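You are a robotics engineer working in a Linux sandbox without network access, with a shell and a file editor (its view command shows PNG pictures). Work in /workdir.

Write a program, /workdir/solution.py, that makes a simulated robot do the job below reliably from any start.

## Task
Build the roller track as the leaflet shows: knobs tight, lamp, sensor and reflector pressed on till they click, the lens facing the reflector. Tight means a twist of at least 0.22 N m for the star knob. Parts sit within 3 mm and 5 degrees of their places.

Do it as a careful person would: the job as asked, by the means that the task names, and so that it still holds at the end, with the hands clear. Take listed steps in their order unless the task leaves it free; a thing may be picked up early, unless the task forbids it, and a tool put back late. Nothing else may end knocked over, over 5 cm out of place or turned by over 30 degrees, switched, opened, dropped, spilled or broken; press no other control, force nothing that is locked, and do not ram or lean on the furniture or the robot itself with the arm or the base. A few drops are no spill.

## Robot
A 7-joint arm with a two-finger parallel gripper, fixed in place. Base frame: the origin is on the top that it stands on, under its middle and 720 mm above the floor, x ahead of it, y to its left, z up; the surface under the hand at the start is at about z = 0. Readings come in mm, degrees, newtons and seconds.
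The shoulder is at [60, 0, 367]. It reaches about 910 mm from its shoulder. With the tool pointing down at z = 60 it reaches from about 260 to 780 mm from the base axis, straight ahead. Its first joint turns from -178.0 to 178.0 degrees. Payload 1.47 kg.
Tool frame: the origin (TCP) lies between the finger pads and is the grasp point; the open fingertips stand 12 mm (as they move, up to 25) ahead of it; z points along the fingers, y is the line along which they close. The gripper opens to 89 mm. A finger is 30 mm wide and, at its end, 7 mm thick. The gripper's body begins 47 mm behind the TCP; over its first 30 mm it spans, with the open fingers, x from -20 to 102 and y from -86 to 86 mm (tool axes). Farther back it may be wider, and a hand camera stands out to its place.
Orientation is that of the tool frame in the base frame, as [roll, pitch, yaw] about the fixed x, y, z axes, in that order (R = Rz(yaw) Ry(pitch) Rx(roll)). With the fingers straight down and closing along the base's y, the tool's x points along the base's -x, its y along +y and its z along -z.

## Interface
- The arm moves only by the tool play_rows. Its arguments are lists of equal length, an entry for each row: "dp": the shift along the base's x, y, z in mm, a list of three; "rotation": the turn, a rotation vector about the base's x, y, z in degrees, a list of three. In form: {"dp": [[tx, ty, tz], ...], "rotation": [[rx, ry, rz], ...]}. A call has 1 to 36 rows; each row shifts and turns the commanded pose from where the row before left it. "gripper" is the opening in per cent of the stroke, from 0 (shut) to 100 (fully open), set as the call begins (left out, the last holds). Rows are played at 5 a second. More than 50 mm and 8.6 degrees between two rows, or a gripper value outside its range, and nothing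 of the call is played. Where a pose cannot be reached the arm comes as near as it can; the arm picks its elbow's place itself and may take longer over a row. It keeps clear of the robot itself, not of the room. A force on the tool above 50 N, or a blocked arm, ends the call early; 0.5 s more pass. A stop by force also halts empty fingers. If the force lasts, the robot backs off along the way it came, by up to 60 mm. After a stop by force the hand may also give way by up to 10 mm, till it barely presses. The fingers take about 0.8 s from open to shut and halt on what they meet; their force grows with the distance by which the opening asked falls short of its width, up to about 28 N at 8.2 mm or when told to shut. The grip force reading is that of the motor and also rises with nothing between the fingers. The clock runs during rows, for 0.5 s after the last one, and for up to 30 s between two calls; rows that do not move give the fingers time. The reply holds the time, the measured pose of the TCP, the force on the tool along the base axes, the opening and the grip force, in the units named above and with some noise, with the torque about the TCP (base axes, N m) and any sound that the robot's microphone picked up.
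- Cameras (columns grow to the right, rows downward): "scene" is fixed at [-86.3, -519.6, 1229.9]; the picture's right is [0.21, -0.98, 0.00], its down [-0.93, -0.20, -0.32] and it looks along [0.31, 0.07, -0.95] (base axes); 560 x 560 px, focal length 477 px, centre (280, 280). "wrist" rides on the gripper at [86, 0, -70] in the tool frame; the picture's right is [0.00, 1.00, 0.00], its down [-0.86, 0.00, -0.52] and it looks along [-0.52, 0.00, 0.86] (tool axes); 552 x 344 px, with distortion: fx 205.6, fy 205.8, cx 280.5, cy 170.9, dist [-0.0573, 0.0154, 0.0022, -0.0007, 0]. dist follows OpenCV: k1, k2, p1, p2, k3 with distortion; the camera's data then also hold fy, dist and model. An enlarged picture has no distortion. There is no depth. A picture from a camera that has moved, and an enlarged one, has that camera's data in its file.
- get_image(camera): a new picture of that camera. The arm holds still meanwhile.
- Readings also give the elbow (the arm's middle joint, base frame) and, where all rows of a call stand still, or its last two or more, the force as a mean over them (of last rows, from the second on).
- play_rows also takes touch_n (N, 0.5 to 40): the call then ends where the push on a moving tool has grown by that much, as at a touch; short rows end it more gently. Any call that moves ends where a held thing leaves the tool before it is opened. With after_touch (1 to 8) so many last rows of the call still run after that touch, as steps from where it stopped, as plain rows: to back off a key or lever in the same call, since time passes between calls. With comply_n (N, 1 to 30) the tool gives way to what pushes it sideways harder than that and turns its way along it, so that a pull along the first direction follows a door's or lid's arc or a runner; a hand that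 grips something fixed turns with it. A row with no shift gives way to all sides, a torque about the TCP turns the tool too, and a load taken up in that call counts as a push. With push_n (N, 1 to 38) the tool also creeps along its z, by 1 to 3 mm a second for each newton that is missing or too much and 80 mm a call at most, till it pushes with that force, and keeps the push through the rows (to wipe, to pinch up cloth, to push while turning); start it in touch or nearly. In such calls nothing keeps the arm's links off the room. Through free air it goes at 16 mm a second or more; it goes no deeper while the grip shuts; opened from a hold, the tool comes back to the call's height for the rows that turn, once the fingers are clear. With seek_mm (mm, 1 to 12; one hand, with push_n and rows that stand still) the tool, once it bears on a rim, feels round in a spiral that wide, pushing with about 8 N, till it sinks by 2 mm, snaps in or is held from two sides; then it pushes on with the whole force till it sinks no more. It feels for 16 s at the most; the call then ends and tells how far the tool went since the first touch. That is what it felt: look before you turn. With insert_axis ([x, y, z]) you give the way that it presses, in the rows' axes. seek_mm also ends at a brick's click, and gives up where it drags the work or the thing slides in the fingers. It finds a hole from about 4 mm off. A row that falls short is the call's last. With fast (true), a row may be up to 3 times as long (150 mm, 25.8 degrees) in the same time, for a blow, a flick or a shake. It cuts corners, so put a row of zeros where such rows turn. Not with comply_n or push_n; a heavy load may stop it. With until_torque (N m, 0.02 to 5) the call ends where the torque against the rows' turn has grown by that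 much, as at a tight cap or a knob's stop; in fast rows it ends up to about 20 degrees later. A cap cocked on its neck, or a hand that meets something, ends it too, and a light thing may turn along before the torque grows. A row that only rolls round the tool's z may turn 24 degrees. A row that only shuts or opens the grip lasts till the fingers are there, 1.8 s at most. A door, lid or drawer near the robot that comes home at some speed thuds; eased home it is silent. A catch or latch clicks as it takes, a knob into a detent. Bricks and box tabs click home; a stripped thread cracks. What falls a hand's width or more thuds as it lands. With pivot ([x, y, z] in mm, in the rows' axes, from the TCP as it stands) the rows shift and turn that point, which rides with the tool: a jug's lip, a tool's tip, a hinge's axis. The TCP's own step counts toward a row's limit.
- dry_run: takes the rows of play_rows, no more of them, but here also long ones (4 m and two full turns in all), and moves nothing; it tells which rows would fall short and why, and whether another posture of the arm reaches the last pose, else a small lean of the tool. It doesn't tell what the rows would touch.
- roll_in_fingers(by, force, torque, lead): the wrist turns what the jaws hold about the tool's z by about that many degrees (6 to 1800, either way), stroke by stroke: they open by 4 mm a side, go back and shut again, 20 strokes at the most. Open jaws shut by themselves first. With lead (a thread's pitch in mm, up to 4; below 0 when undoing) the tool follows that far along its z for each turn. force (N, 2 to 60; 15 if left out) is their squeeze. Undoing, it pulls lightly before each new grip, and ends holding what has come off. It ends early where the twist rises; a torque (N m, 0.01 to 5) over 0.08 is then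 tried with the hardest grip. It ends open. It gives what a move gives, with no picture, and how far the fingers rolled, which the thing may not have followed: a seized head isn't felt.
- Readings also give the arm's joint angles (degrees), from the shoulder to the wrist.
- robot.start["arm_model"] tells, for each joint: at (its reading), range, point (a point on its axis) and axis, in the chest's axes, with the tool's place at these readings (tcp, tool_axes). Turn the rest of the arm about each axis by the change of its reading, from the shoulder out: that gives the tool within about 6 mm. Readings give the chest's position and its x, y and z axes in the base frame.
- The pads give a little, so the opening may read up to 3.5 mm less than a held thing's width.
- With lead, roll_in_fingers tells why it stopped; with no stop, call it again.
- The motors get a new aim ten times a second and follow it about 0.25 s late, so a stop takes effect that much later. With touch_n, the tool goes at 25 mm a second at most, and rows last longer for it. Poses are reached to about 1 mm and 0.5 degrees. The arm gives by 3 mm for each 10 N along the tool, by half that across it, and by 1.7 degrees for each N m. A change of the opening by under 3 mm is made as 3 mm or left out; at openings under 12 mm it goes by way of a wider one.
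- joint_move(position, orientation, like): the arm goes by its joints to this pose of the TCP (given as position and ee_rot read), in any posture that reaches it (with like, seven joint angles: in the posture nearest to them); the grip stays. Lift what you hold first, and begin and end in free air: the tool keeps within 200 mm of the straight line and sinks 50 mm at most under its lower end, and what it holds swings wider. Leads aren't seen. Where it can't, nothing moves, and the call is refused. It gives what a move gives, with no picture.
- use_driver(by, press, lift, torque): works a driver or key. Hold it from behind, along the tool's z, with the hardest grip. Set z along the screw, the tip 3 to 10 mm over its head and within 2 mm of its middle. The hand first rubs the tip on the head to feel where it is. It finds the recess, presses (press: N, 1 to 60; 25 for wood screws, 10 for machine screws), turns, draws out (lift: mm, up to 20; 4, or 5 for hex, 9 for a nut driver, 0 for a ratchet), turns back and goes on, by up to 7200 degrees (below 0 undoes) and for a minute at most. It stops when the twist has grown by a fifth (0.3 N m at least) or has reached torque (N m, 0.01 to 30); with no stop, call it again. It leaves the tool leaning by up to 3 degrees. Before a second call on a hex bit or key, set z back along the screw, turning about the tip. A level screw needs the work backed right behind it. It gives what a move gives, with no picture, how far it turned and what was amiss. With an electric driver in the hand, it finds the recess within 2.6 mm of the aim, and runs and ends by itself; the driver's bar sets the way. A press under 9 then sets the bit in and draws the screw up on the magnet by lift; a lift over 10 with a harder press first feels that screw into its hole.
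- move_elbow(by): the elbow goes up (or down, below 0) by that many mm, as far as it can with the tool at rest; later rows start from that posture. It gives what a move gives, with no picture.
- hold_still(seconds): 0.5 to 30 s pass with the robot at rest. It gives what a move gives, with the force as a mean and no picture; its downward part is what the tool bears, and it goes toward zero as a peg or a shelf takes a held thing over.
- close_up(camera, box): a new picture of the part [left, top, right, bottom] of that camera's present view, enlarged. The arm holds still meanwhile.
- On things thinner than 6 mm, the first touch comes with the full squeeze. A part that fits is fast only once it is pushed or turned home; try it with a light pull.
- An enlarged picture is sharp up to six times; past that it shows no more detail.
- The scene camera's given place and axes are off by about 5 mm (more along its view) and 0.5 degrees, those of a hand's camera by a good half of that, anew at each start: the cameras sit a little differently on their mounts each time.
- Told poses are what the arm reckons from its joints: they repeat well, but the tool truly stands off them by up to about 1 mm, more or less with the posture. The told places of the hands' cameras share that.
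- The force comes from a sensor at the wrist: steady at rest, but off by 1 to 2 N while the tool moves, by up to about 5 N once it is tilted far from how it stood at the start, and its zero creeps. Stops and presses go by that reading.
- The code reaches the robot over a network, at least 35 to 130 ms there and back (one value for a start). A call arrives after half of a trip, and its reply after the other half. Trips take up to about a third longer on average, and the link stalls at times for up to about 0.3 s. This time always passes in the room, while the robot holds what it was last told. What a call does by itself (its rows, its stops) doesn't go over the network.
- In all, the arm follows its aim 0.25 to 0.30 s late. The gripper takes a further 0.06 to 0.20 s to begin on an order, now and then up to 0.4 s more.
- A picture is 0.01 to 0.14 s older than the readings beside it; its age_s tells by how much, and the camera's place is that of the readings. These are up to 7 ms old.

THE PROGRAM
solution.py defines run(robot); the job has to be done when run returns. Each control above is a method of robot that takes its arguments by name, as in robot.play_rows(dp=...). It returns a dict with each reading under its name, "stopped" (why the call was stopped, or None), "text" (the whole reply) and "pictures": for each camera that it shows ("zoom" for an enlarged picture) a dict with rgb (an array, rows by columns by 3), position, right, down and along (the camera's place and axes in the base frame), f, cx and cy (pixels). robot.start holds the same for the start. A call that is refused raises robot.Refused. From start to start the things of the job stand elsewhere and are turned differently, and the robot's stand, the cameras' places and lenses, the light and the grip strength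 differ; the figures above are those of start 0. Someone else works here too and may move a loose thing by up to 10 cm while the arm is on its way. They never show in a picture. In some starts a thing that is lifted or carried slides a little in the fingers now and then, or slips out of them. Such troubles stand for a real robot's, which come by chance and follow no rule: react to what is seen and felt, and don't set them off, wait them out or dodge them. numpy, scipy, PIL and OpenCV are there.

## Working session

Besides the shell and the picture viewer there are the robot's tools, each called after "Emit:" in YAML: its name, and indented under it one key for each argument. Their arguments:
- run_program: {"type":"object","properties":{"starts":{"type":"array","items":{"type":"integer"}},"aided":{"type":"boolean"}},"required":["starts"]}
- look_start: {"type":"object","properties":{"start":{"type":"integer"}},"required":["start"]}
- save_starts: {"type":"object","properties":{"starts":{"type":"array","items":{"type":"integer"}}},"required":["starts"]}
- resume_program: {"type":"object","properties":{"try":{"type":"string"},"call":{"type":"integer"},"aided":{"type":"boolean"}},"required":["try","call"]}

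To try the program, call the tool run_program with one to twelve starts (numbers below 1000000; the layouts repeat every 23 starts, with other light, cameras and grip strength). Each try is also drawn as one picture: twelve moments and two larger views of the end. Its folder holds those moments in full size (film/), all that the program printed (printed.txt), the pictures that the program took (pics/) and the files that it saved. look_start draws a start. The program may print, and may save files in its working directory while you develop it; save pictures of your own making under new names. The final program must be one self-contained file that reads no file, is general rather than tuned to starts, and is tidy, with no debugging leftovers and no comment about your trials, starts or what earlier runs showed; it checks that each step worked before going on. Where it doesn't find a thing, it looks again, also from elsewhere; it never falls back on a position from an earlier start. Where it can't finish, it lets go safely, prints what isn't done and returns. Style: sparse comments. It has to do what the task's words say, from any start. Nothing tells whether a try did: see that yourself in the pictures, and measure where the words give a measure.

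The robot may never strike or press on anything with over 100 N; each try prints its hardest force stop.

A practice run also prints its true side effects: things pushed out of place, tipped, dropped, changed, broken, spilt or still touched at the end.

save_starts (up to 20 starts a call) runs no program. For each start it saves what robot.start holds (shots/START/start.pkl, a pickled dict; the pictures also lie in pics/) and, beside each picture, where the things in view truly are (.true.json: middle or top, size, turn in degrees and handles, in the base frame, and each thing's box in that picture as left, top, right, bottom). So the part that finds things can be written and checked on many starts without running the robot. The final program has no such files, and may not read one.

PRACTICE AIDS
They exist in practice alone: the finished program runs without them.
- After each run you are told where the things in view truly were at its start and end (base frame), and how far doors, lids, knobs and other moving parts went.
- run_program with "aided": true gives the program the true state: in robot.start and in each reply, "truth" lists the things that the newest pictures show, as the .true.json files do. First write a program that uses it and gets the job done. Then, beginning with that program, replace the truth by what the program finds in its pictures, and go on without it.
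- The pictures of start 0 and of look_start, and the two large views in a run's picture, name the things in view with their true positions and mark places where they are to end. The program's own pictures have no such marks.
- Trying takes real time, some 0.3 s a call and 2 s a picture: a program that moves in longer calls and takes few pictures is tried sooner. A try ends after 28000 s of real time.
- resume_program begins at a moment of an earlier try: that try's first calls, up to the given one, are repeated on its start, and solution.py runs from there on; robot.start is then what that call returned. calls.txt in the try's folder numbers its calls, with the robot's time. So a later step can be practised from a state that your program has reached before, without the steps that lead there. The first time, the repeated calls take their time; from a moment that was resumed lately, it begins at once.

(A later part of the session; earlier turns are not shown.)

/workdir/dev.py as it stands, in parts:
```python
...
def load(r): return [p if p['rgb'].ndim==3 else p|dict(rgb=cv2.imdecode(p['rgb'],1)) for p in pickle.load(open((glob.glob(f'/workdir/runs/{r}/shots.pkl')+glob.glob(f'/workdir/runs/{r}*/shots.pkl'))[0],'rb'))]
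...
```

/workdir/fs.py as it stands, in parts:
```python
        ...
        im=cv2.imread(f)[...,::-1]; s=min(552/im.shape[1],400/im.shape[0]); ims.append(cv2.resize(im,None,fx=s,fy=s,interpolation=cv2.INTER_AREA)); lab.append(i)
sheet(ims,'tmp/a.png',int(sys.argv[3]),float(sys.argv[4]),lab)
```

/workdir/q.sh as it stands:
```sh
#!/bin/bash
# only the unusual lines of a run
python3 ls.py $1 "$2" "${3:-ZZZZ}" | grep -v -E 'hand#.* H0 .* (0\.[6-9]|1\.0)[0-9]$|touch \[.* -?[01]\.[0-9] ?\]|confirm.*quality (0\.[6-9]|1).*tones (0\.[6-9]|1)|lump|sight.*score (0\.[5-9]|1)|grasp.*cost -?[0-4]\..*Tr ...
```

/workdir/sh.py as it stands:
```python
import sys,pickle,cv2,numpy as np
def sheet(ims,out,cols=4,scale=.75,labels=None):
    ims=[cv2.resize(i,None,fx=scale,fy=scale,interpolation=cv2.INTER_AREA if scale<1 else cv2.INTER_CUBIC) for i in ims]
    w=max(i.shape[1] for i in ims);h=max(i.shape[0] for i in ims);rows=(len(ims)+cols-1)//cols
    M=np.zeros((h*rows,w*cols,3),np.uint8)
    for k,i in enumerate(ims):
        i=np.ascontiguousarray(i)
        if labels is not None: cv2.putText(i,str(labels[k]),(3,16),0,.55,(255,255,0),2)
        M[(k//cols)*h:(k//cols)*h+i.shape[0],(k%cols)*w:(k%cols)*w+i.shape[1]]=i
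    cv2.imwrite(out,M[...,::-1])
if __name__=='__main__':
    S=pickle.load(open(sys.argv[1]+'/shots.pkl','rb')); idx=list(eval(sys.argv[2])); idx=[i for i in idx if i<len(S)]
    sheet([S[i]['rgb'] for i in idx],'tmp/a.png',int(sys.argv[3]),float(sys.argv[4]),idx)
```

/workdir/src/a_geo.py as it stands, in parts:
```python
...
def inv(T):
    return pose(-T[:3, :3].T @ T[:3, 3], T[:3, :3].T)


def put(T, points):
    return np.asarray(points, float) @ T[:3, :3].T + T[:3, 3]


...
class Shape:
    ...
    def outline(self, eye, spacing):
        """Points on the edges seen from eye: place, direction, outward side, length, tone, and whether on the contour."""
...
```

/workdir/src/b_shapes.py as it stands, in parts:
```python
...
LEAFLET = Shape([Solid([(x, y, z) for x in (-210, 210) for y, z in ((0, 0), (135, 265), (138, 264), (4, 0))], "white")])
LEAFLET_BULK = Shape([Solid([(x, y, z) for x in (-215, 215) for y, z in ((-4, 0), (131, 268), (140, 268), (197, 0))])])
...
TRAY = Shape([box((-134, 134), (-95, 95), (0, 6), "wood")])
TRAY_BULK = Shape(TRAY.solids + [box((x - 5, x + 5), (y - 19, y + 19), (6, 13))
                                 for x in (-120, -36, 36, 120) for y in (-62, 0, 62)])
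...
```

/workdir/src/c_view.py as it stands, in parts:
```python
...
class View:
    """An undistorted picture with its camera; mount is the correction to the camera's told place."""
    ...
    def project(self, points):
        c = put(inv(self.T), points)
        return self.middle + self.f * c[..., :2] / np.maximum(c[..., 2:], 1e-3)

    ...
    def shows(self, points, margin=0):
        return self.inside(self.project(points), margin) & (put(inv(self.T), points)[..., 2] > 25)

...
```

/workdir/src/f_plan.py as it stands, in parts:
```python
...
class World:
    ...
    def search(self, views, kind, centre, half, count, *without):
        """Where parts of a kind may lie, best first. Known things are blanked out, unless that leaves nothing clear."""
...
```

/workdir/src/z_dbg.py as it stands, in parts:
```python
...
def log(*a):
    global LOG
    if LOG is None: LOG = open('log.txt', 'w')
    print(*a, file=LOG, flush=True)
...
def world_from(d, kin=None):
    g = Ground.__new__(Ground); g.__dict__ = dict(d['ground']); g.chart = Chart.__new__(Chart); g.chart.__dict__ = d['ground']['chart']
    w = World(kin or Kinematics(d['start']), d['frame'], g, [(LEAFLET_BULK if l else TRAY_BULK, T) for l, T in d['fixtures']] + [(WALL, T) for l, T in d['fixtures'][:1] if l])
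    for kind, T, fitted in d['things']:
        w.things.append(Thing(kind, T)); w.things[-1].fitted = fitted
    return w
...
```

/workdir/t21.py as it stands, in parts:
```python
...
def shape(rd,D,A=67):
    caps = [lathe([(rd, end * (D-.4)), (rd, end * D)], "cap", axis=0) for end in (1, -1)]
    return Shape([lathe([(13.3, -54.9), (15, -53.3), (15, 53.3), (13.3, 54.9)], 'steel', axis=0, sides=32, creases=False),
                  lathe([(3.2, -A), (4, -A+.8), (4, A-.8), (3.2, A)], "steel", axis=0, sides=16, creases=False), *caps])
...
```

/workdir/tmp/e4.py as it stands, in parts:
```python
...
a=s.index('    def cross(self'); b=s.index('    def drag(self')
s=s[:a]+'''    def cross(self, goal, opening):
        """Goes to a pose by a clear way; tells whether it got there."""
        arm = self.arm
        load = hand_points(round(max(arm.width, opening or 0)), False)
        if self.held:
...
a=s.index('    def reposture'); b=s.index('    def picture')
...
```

```bash
cd /workdir && cat fs.py; ls runs/023_start25/pics | head -5; ls runs/023_start25 | head -8; python3 - <<'E'
import pickle,cv2,numpy as np
S=pickle.load(open('runs/023_start25/shots.pkl','rb'))
ims=[]
for k in (56,57,58,60,62,63,64,65):
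    im=cv2.imdecode(S[k]['rgb'],1)[...,::-1]; im=cv2.resize(im,(400,int(400*im.shape[0]/im.shape[1]))); c=np.zeros((330,400,3),'u1'); c[:min(330,len(im))]=im[:330]
    cv2.putText(c,f"{k} t={S[k]['t']}",(5,20),0,.6,(0,255,0),2); ims.append(c)
cv2.imwrite('tmp/a.png',np.vstack([np.hstack(ims[:4]),np.hstack(ims[4:])]))
E
```

```text
import sys,glob,cv2
from sh import sheet
d=glob.glob(f'runs/{sys.argv[1]}')[0]; idx=list(eval(sys.argv[2])); ims=[];lab=[]
import os
for i in idx:
    f=f'{d}/fit{i:03d}.jpg'
    if os.path.exists(f):
        im=cv2.imread(f)[...,::-1]; s=min(552/im.shape[1],400/im.shape[0]); ims.append(cv2.resize(im,None,fx=s,fy=s,interpolation=cv2.INTER_AREA)); lab.append(i)
sheet(ims,'tmp/a.png',int(sys.argv[3]),float(sys.argv[4]),lab)
000_scene.json
000_scene.png
000_wrist.json
000_wrist.png
005_zoom.json
calls.txt
film
film.png
fit024.jpg
fit025.jpg
fit032.jpg
fit033.jpg
fit034.jpg
```

View /workdir/tmp/a.png

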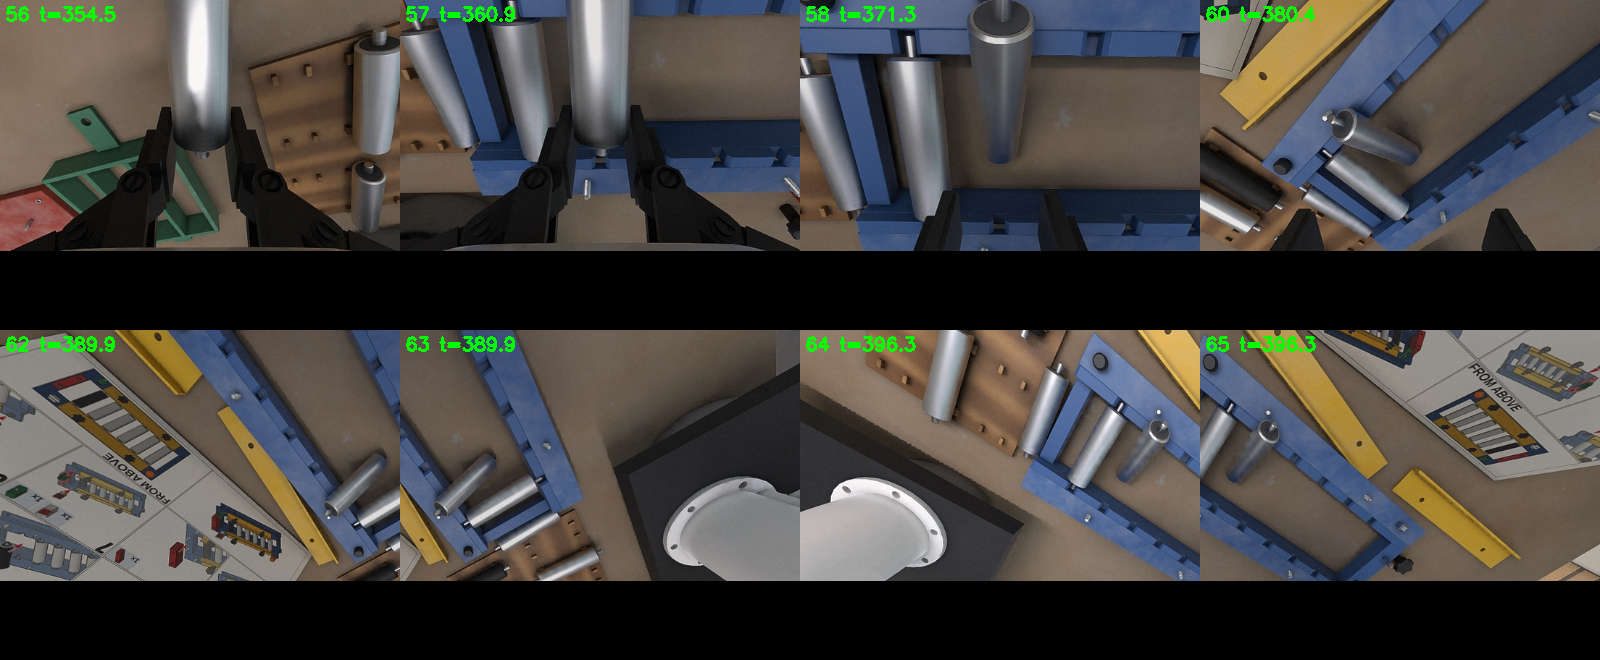

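```bash
cd /workdir && cat dev.py | head -30; cat > t34.py <<'E'
import dev
from dev import *
import sys
run=sys.argv[1]; idx=eval(sys.argv[2])
S=pickle.load(open(f'runs/{run}/shots.pkl','rb')); w=world_from(pickle.load(open(f'runs/{run}/state00.pkl','rb')))
ims=[]
for k in idx:
    p=dict(S[k]); p['rgb']=cv2.imdecode(p['rgb'],1); v=View(p,p['mount'],p['tool'],p['width']); im=v.rgb[...,::-1].copy()
    for b,T in w.fixtures:
        sh={id(LEAFLET_BULK):LEAFLET,id(TRAY_BULK):TRAY}.get(id(b))
        if sh is None: continue
        eye=put(inv(T),v.eye); P=put(T,sh.outline(eye,4)[0]); P=P[v.shows(P)]
        for a,c in v.project(P): cv2.circle(im,(int(a),int(c)),2,(0,255,0),-1)
    im=cv2.resize(im,(400,int(400*im.shape[0]/im.shape[1]))); c=np.zeros((270,400,3),'u1'); c[:min(270,len(im))]=im[:270]
    cv2.putText(c,f"{k} t={S[k]['t']}",(5,20),0,.6,(0,0,255),2); ims.append(c)
while len(ims)%4: ims.append(ims[0]*0)
cv2.imwrite('tmp/a.png',np.vstack([np.hstack(ims[k:k+4]) for k in range(0,len(ims),4)]))
E
python3 t34.py 023_start25 '[3,4,15,16,60,61,62,65]'
```

```text
import glob,pickle,numpy as np,cv2
from sh import sheet
np.set_printoptions(precision=2,suppress=True,linewidth=170)
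def source(): return '\n\n'.join(open(f).read() for f in sorted(glob.glob('/workdir/src/*.py')))
def load(r): return [p if p['rgb'].ndim==3 else p|dict(rgb=cv2.imdecode(p['rgb'],1)) for p in pickle.load(open((glob.glob(f'/workdir/runs/{r}/shots.pkl')+glob.glob(f'/workdir/runs/{r}*/shots.pkl'))[0],'rb'))]
for f in sorted(glob.glob('/workdir/src/*.py')): exec(compile(open(f).read(),f,'exec'))
def draw(v,items,k=1,blockers=()):
    im=cv2.resize(v.rgb,None,fx=k,fy=k,interpolation=cv2.INTER_CUBIC).copy()
    for shape,T in items:
        eye=put(inv(T),v.eye); P,_,_,_,_,con=shape.outline(eye,5*norm(eye-shape.centre)/v.f/k); P=put(T,P)
        ok=~v.hidden(P,blockers)&(put(inv(v.T),P)[:,2]>20); uv=(v.project(P[ok])+.5)*k-.5
        for (a,b),c in zip(uv,con[ok]):
            if 0<=a<im.shape[1] and 0<=b<im.shape[0]: cv2.circle(im,(int(a*16),int(b*16)),12,(0,255,0) if c else (255,0,255),-1,cv2.LINE_AA,4)
    return im
from truth import TRUTH, frame_of
def views_of(r):
    out=[]
    for p in load(r):
        v=View(p,p.get('mount'),p['tool'],p['width']); v.table=p.get('table',np.zeros(3)); out.append(v)
    return out
def true_pose(n,x,y,z,yaw):
    if 'roller' in n: return flat(x,y,z,yaw+90)
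    if n=='light sensor': return flat(x,y,0,yaw)@pose((0,-2.5,0))
    return flat(x,y,0,yaw)
def crop(v,items,centre,half=90,size=300,blockers=()):
    s=v.f/norm(v.eye-centre); k=size/(2*half*s); c=(v.project(centre)+.5)*k-.5
    im=draw(v,items,k,blockers); return cv2.getRectSubPix(im,(size,size),(float(c[0]),float(c[1])))
```

View /workdir/tmp/a.png

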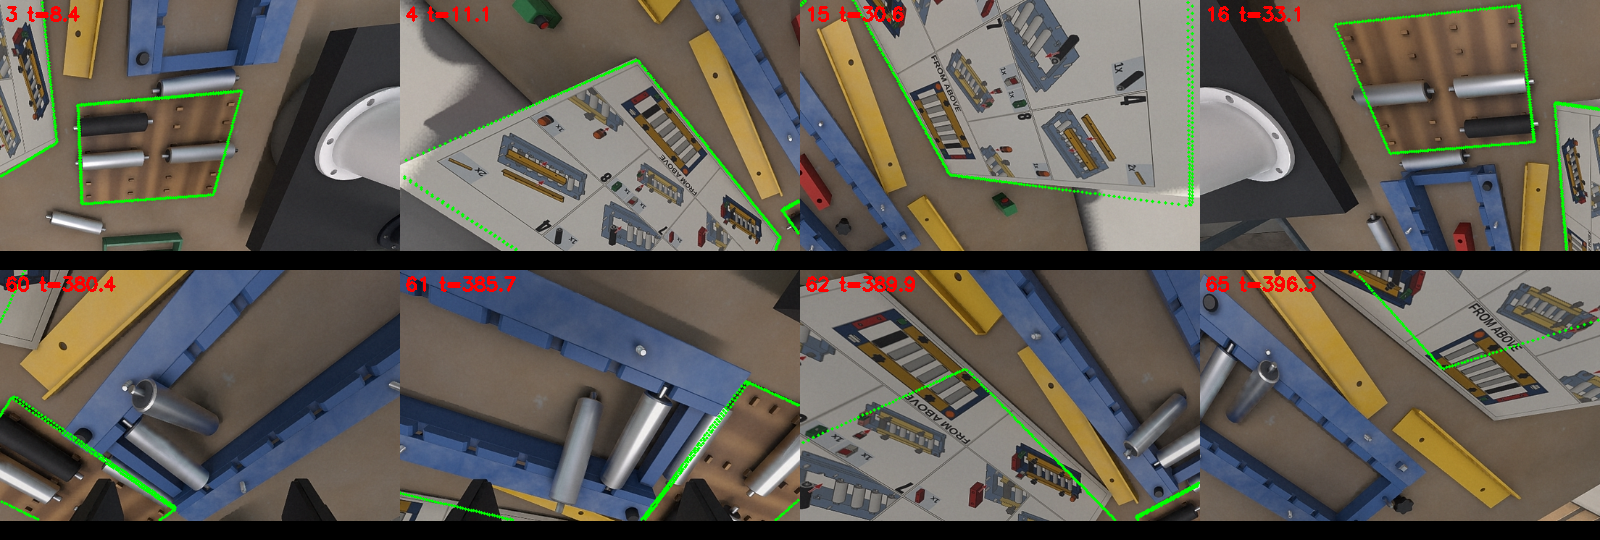

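```bash
cd /workdir && awk '/^STEP 4/{on=1} /^STEP 5/{on=0} on' runs/023_start25/log.txt | grep -E "push_n|touch_n|drag|grasp" | sed -E 's/ T\[[^]]*\]//; s/.insert_axis.: \[0 0 -1\]//; s/stopped in row//' | cut -c1-200 | head -50; ./q.sh 020_start2 '' 'STEP 6' | head -20;  grep -h "hand#" runs/02[03]*/log.txt | awk '{print $NF}' | sort -n | head -20 | tr '\n' ' '
```

```text
  drag steel roller cost 40.0 by [100.   0.   0.]
    . 674.7 play_ [0.2 -0.2 -57.0] {'touch_n': 3} p[296.3 -77.3 54.4] r[179.9 -0.1 92.9] F[0.0 -0.1 1.8] w0.0/18.9 q[-9 11 2 169 40 0 -140]  10: the force on the tool changed by as much as was asked; 
    . 676.0 play_ [0.0 0.0 0.0] {'push_n': 9 } p[296.4 -77.0 54.3] r[180.0 -0.2 92.8] F[-2.32 -0.37 9.3] w0.0/18.7 q[-9 11 2 169 40 0 -140]  
    . 677.8 play_ [100.0 0.1 0.0] {'push_n': 9  'touch_n': 16} p[312.3 -77.9 53.6] r[-179.8 0.0 92.8] F[-0.3 0.0 0.8] w0.0/19.9 q[-2 13 -5 166 36 2 -136]  6: the force on the tool changed by as much a
  drag steel roller cost 40.0 by [100.   0.   0.]
    . 742.8 play_ [0.1 0.1 -57.1] {'touch_n': 3} p[289.0 -77.8 53.7] r[179.9 0.2 92.8] F[0.5 0.0 1.0] w0.0/19.9 q[-15 11 6 171 32 -2 -134]  10: the force on the tool changed by as much as was asked; t
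    . 744.2 play_ [0.0 0.0 0.0] {'push_n': 9 } p[289.0 -77.8 53.7] r[179.8 0.2 92.7] F[-1.25 0.32 8.49] w0.0/19.0 q[-15 11 6 171 32 -2 -134]  
    . 746.6 play_ [100.0 0.1 0.0] {'push_n': 9  'touch_n': 16} p[321.5 -77.1 53.9] r[179.8 0.2 92.8] F[0.5 0.0 0.7] w0.0/20.1 q[-5 13 -4 166 29 1 -130]  10: the force on the tool changed by as much as
  drag steel roller cost 40.0 by [100.   3.   0.]
    . 785.3 play_ [-0.4 -0.2 -57.7] {'touch_n': 3} p[316.6 -76.8 53.7] r[-179.9 0.0 -88.0] F[0.6 -0.1 0.6] w0.0/21.1 q[-18 12 0 168 -4 0 74]  10: the force on the tool changed by as much as was asked;
    . 786.7 play_ [0.0 0.0 0.0] {'push_n': 9 } p[316.4 -76.8 53.7] r[-179.9 0.0 -88.1] F[-1.77 0.35 8.71] w0.0/19.1 q[-18 12 0 168 -4 0 74]  
    . 788.7 play_ [99.9 3.4 0.0] {'push_n': 9  'touch_n': 16} p[338.8 -76.6 53.8] r[-180.0 0.0 -88.0] F[0.0 -0.2 0.9] w0.0/19.3 q[-17 14 1 164 -3 2 75]  8: the force on the tool changed by as much as 
  drag steel roller cost 40.0 by [70.  2.  0.]
    . 984.0 play_ [-0.1 0.3 -58.0] {'touch_n': 3} p[338.4 -77.2 53.7] r[179.9 0.0 -88.2] F[-0.2 -0.4 0.7] w0.0/20.3 q[-18 14 1 164 -5 3 76]  10: the force on the tool changed by as much as was asked; 
    . 985.4 play_ [0.0 0.0 0.0] {'push_n': 9 } p[338.4 -77.1 53.7] r[-180.0 -0.1 -88.2] F[-2.15 -1.12 8.88] w0.0/18.9 q[-17 14 0 164 -5 2 77]  
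    . 987.4 play_ [70.0 2.3 0.0] {'push_n': 9  'touch_n': 16} p[361.3 -75.8 53.8] r[-180.0 0.0 -88.2] F[0.1 0.2 0.6] w0.0/18.9 q[-16 16 1 160 -4 5 77]  8: the force on the tool changed by as much as w
  grasp steel roller cost 15.3 hold [-47.   0.   0.] open 39 direct False z [-0.    0.28 -0.96] rest 0
  grasp steel roller cost 14.4 hold [-47.   0.   0.] open 39 direct False z [-0.01  0.28 -0.96] rest 0
    . 1016.7 play_ [-0.5 8.2 -28.4] {'touch_n': 6} p[410.0 -92.6 75.4] r[-163.7 0.4 2.0] F[-0.2 -0.2 -0.3] w38.9/0.0 q[-1 19 -17 142 41 32 -58]  
    . 1018.7 play_ [-0.8 11.3 -43.0] {'touch_n': 6} p[408.8 -88.2 51.5] r[-164.2 0.3 2.0] F[-0.1 -0.3 -0.1] w38.9/0.1 q[-3 23 -14 142 47 29 -62]  5: the force on the tool changed by as much as was ask
    . 1021.4 play_ [0.7 -13.6 48.1] {'touch_n': 12} p[409.8 -100.7 99.9] r[-164.2 0.3 2.0] F[0.0 0.0 -0.3] w38.9/0.0 q[-1 14 -20 143 36 35 -54]  
  grasp steel roller cost 15.0 hold [-47.   0.   0.] open 39 direct False z [-0.    0.28 -0.96] rest 0
  grasp steel roller cost 14.4 hold [-47.   0.   0.] open 39 direct False z [-0.01  0.28 -0.96] rest 0
    . 1179.3 play_ [-0.7 8.1 -29.3] {'touch_n': 6} p[409.1 -93.8 76.2] r[164.0 -0.1 -177.5] F[-0.3 0.0 0.1] w38.5/0.1 q[-55 21 32 145 8 24 146]  
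    . 1181.3 play_ [0.1 12.1 -43.3] {'touch_n': 6} p[409.6 -87.3 52.2] r[164.2 -0.5 -177.5] F[-0.1 0.4 1.0] w38.5/0.0 q[-52 26 30 145 4 20 149]  5: the force on the tool changed by as much as was aske
    . 1184.0 play_ [1.0 -13.6 48.1] {'touch_n': 12} p[410.4 -101.1 100.6] r[164.2 -0.5 -177.6] F[-0.2 0.0 0.0] w38.9/0.0 q[-57 16 34 145 10 30 145]  
  grasp steel roller cost 18.0 hold [-47.   0.   0.] open 39 direct False z [-0.21  0.13 -0.97] rest 0
  grasp steel roller cost 20.0 hold [-47.   0.   0.] open 39 direct False z [-0.01 -0.   -1.  ] rest 0
  grasp steel roller cost 17.0 hold [-47.   0.   0.] open 39 direct False z [-0. -0. -1.] rest 0
    . 1361.1 play_ [-0.7 0.0 -29.5] {'touch_n': 6} p[408.6 -75.9 78.6] r[179.9 -0.1 2.1] F[-0.4 0.3 0.2] w38.9/0.2 q[-61 20 41 149 -43 20 17]  
    . 1363.5 play_ [0.6 -0.4 -44.8] {'touch_n': 6} p[409.1 -76.6 44.1] r[179.8 -0.1 2.1] F[-0.5 0.1 0.0] w38.9/0.0 q[-52 27 29 146 -54 16 26]  6: the force on the tool changed by as much as was asked;
    . 1366.9 play_ [-0.1 0.2 50.0] {'touch_n': 12} p[409.4 -77.4 94.2] r[180.0 0.2 2.1] F[-0.3 0.1 0.1] w38.9/0.1 q[-65 17 46 150 -35 22 11]  
  grasp steel roller cost 18.3 hold [47.  0.  0.] open 39 direct False z [-0.21  0.13 -0.97] rest 0
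  grasp steel roller cost 20.7 hold [47.  0.  0.] open 39 direct False z [-0.02  0.14 -0.99] rest 0
    . 1525.8 play_ [-1.3 4.8 -29.9] {'touch_n': 6} p[409.5 -84.2 76.3] r[172.0 -0.5 -177.9] F[0.0 0.6 -0.1] w39.2/0.0 q[-18 16 3 148 20 20 144]  
    . 1528.3 play_ [0.4 5.5 -44.4] {'touch_n': 6} p[410.1 -79.6 31.9] r[172.0 -0.5 -177.9] F[-0.6 -0.4 0.1] w39.2/0.0 q[-19 25 6 146 24 12 141]  
    . 1533.1 play_ [0.0 0.0 75.0] {'touch_n': 12} p[409.8 -79.3 106.6] r[171.8 -0.8 -177.4] F[-0.1 0.3 -1.8] w29.9/24.7 q[-15 10 0 149 17 26 147]  
    . 1555.9 play_ [-0.0 0.3 -65.7] {'touch_n': 4} p[563.4 93.4 32.1] r[-179.9 -1.1 90.1] F[-0.1 1.0 0.2] w29.9/25.0 q[6 39 4 117 -3 24 -78]  10: the force on the tool changed by as much as was asked;
  grasp steel roller cost -0.0 hold [0. 0. 0.] open 52 direct True z [ 0.  0. -1.] rest 0
  grasp steel roller cost 0.1 hold [0. 0. 0.] open 52 direct True z [ 0.    0.02 -1.  ] rest 0
    . 1566.0 play_ [-0.7 0.6 -29.5] {'touch_n': 6} p[560.2 139.9 73.8] r[-179.9 -0.9 89.9] F[0.0 0.5 -0.3] w52.9/0.1 q[10 34 5 117 -4 29 -72]  
    . 1568.5 play_ [1.0 0.7 -44.9] {'touch_n': 6} p[561.4 140.5 29.0] r[180.0 -0.9 89.9] F[-0.1 0.5 -0.1] w52.9/0.0 q[11 41 4 115 -5 24 -72]  
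    . 1573.3 play_ [0.0 0.0 75.0] {'touch_n': 12} p[561.3 140.6 103.4] r[180.0 -1.0 89.9] F[0.0 0.6 -1.9] w29.2/25.0 q[9 30 6 117 -4 33 -72]  
    . 1586.8 play_ [-0.8 0.4 -42.1] {'touch_n': 4} p[282.8 -368.8 62.0] r[179.7 -0.6 0.3] F[0.0 0.6 -1.6] w29.2/25.0 q[-37 27 -19 136 26 20 -79]  16: the force on the tool changed by as much as was as
[0 steel roller]
 grasp end stop cost 0.8 h[30.] open 46 direct False z [-0. -0. -1.] rest 0
 park end stop at [83. -411. 0.] up [0. 0. 1.] z [0. -0. -1.]
 grasp star knob cost 0.4 h[28.] open 44 direct False z [-0. 0. -1.] rest 0
 park star knob at [13. -471. 0.] up [0. 0. 1.] z [0. 0. -1.]
[4 steel roller]
 drag steel roller cost 40.0 by [100. -0. 0.]
 sight#46 steel roller [272. -78.8 14.1] moved [-0.2 0.3 0.1 0. -0.4 0.8] score 0.34
 examined steel roller [272.6 -78.8 14.9] up [0. 0. 1.] yaw 3 [0.47, 0.02]
 examined steel roller [355.9 -79.5 14.3] up [-0. 0. 1.] yaw -177 [0.5, 0.5]
 drag steel roller cost 15.9 by [70. -0. 0.]
 examined steel roller [417.9 -79.8 14.9] up [0. 0. 1.] yaw 3 [0.53, 0.53]
 grasp steel roller cost 7.4 hold [-15. 0. 0.] open 44 direct True z [-0.12 0.27 -0.96] rest 0
 sight#58 steel roller [417.9 -79.7 15.7] moved [0.6 -0.1 0.9 0. -0.8 0.3] score 0.28
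 examined steel roller [417.7 -79.7 14.6] up [0.01 0. 1. ] yaw 3 [0.53, 0.04]
 grasp steel roller cost 7.0 h[0.] open 39 direct True z [0. 0. -1.] rest 0
 sight#62 steel roller [417.9 -79.6 15.3] moved [0.1 0.1 0.8 0. -0.8 0.2] score 0.31
0.21 0.35 0.39 0.49 0.54 0.57 0.58 0.59 0.59 0.61 0.62 0.63 0.65 0.65 0.65 0.66 0.67 0.67 0.67 0.68 
```

```bash
cd /workdir && python3 - <<'E'
import glob,re
for f in sorted(glob.glob('runs/01[5-9]*/log.txt')+glob.glob('runs/02*/log.txt')):
    L=open(f).read().split('\n'); out=[]; inj=False; picks=0; tg=0
    for i,l in enumerate(L):
        if l.startswith('INJECT'): inj=True
        if l.startswith('    . ') and "{'gripper': 0.0}" in l and not re.search(r' w0\.',l): tg=float(l.split()[1]); p0=re.search(r' p\[([^\]]*)\]',l).group(1)
        if 'slipped out' in l and l.startswith('TROUBLE'):
            if not inj:
                m=next(x for x in L[i::-1] if x.startswith('    . '))
                out.append(f"{l.split()[-3]} +{float(m.split()[1])-tg:.0f}s z{float(re.search(r' p.([^]]*)',m).group(1).split()[2]):.0f}")
            inj=False
    print(f.split('/')[1],sum(l.startswith('STEP') for l in L),out)
E
```

```text
015_start0 8 []
015_start1 17 ['roller +2s z0']
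015_start2 15 ['roller +8s z-486', 'sensor +6s z72']
016_start0 0 []
016_start4 0 []
017_start0 5 ['roller +7s z-401']
017_start2 9 []
017_start3 9 ['roller +3s z0', 'knob +7s z176']
017_start4 9 []
017_start5 9 []
017_start6 5 []
018_start0 14 ['roller +7s z-391', 'reflector +2s z0']
018_start5 17 []
018_start6 17 ['roller +4s z22']
018_start7 17 []
018_start8 17 []
019_start0 4 ['reflector +8s z87']
020_start1 17 ['roller +9s z-20', 'roller +7s z-297', 'roller +3s z0', 'knob +9s z519']
020_start10 17 []
020_start11 17 []
020_start2 8 ['rail +2s z-3', 'rail +8s z-55']
020_start3 17 ['roller +2s z0', 'roller +8s z-287', 'roller +6s z-411']
020_start4 17 []
020_start9 17 ['stop +2s z0']
022_start25 1 ['stop +7s z-134']
022_start28 9 []
022_start30 8 []
022_start32 1 []
023_start25 12 ['knob +7s z182', 'knob +4s z0']
023_start28 14 []
023_start30 9 []
023_start32 17 []
```

```bash
cd /workdir && grep -B8 "fingers met" runs/023_start30/log.txt | grep -E "touch_n|grasp|sight" | sed -E 's/stopped in row//' | cut -c1-190; cat t33.py; grep -n "examined star" runs/023_start30/log.txt | head -3; tail -3 runs/023_start30/calls.txt; ls runs/023_start30/*.pkl
```

```text
  sight star knob [ 318.4 -295.3   55.5] moved [ 0.2  0.4  0.5 -0.1 -0.2  0.2] score 0.94
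  grasp star knob cost 49.1 hold [0. 0. 9.] open 25 direct False z [ 0.13 -0.37 -0.92] rest 1
    . 795.3 play_ [4.2 -11.0 -27.4] {'touch_n': 6} p[309.5 -280.9 123.8] r[173.3 22.1 92.8] F[0.8 0.2 -0.7] T[-0.06 0.09 -0.06] w25.0/0.0 q[-71 7 15 152 -99 7 -54]  
    . 797.8 play_ [6.2 -16.5 -41.1] {'touch_n': 6} p[315.2 -295.0 88.1] r[173.3 22.1 92.8] F[0.3 0.3 0.4] T[-0.05 0.04 -0.03] w25.0/0.0 q[-72 18 16 145 -114 10 -39]  6: the force on the tool
  sight star knob [ 318.3 -295.7   55.6] moved [-0.3 -0.3  0.4  0.1  0.2  0.2] score 0.95
  grasp star knob cost 49.6 hold [0. 0. 9.] open 25 direct False z [ 0.13 -0.36 -0.92] rest 1
    . 956.8 play_ [3.8 -10.6 -27.7] {'touch_n': 6} p[308.8 -281.6 124.0] r[-173.4 -21.9 -86.8] F[0.7 0.3 -0.6] T[-0.07 0.07 -0.04] w25.3/0.0 q[-46 7 -11 151 -98 4 126]  
    . 959.6 play_ [6.8 -16.4 -41.2] {'touch_n': 6} p[315.7 -296.8 88.0] r[-173.2 -21.6 -87.1] F[0.0 0.1 0.6] T[0.0 -0.01 0.0] w25.3/0.1 q[-50 18 -6 142 -118 4 148]  6: the force on the tool 
from t30 import *
w=world_from(pickle.load(open('runs/022_start28/state08.pkl','rb'))); kind='star knob'
th=min(w.loose(kind),key=lambda t:norm(t.centre-[240,-549,18])); T0=pickle.load(open('tmp/knobT.pkl','rb'))
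rng=np.random.default_rng(0)
th.T=T0; g=w.grasp(th); print(g and (g.cost,g.hold.centre,g.T[:3,2],g.opening,g.lift))
def pocket(kind,k):
    w=world_from(pickle.load(open(f'runs/018_start5/state{STEP[kind]:02d}.pkl','rb'))); th=w.loose(kind)[0]; out=[]
    for n in range(k):
        while True:
            down=([-Z]+TRUE[kind])[rng.integers(len(TRUE[kind])+1)]
            th.T=w.frame@flat(rng.uniform(150,185),rng.uniform(-50,50),0,rng.uniform(0,360))@resting(kind,down)
            if clearance(th.points,w.bodies(th),3)>0: break
        g=w.grasp(th); d=None if g else w.drag(th,None,40)
        out.append(f"{put(inv(w.frame),th.centre)[:2].round().astype(int)}/{th.rest[1]}:"+(f"{g.cost-RIGHTING*g.rest[1]:.0f}" if g else 'D' if d else 'X'))
    print(kind,' '.join(out),flush=True)
import sys
for kind in ('star knob','reflector','light sensor','signal lamp'): pocket(kind,10)
152:  examined star knob [  28.5 -340.5   12.6] up [-0.82  0.48  0.31] yaw 95 [0.91, 0.18]
427:  examined star knob [ 198.2 -307.2   68.9] up [ 0.82 -0.47  0.33] yaw 113 [0.73, 0.41]
477:  examined star knob [ 318.5 -295.9   55.2] up [-0.22 -0.74 -0.64] yaw -11 [0.87, 0.48]
464 991.3 s hold_still
465 991.3 s close_up
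466 1019.8 s play_rows
runs/023_start30/shots.pkl
runs/023_start30/state00.pkl
runs/023_start30/state01.pkl
runs/023_start30/state02.pkl
runs/023_start30/state03.pkl
runs/023_start30/state04.pkl
runs/023_start30/state05.pkl
runs/023_start30/state06.pkl
runs/023_start30/state07.pkl
runs/023_start30/state08.pkl
```

```bash
cd /workdir && python3 fs.py 023_start30 "[int(f[-7:-4]) for f in sorted(glob.glob('runs/023_start30/fit*.jpg'))[-3:]]" 3 0.8
```

```text
(no output)
```

View /workdir/tmp/a.png

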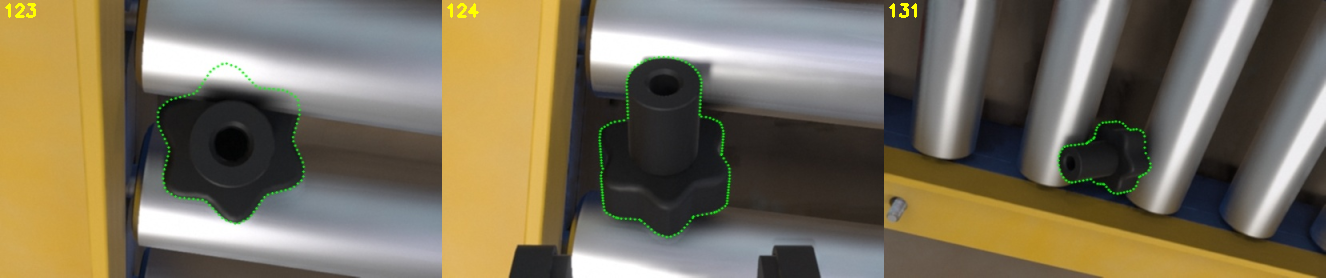

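```bash
cd /workdir && python3 - <<'E'
import glob,cv2,numpy as np
ims=[]
for d in sorted(glob.glob('runs/01[58]*')+glob.glob('runs/02[03]*')):
    fs=sorted(glob.glob(d+'/film/*.png'))
    if len(fs)<2: continue
    a,b=(cv2.imread(f)[:,120:520] for f in (fs[0],fs[-1]))
    x=np.dstack([cv2.cvtColor(a,6),cv2.cvtColor(b,6),cv2.cvtColor(b,6)]); x=cv2.resize(x,(220,220),interpolation=cv2.INTER_AREA)
    cv2.putText(x,d[5:],(3,210),0,.45,(0,255,0),1); ims.append(x)
while len(ims)%7: ims.append(ims[0]*0)
cv2.imwrite('tmp/a.png',np.vstack([np.hstack(ims[k:k+7]) for k in range(0,len(ims),7)]))
E
```

```text
(no output)
```

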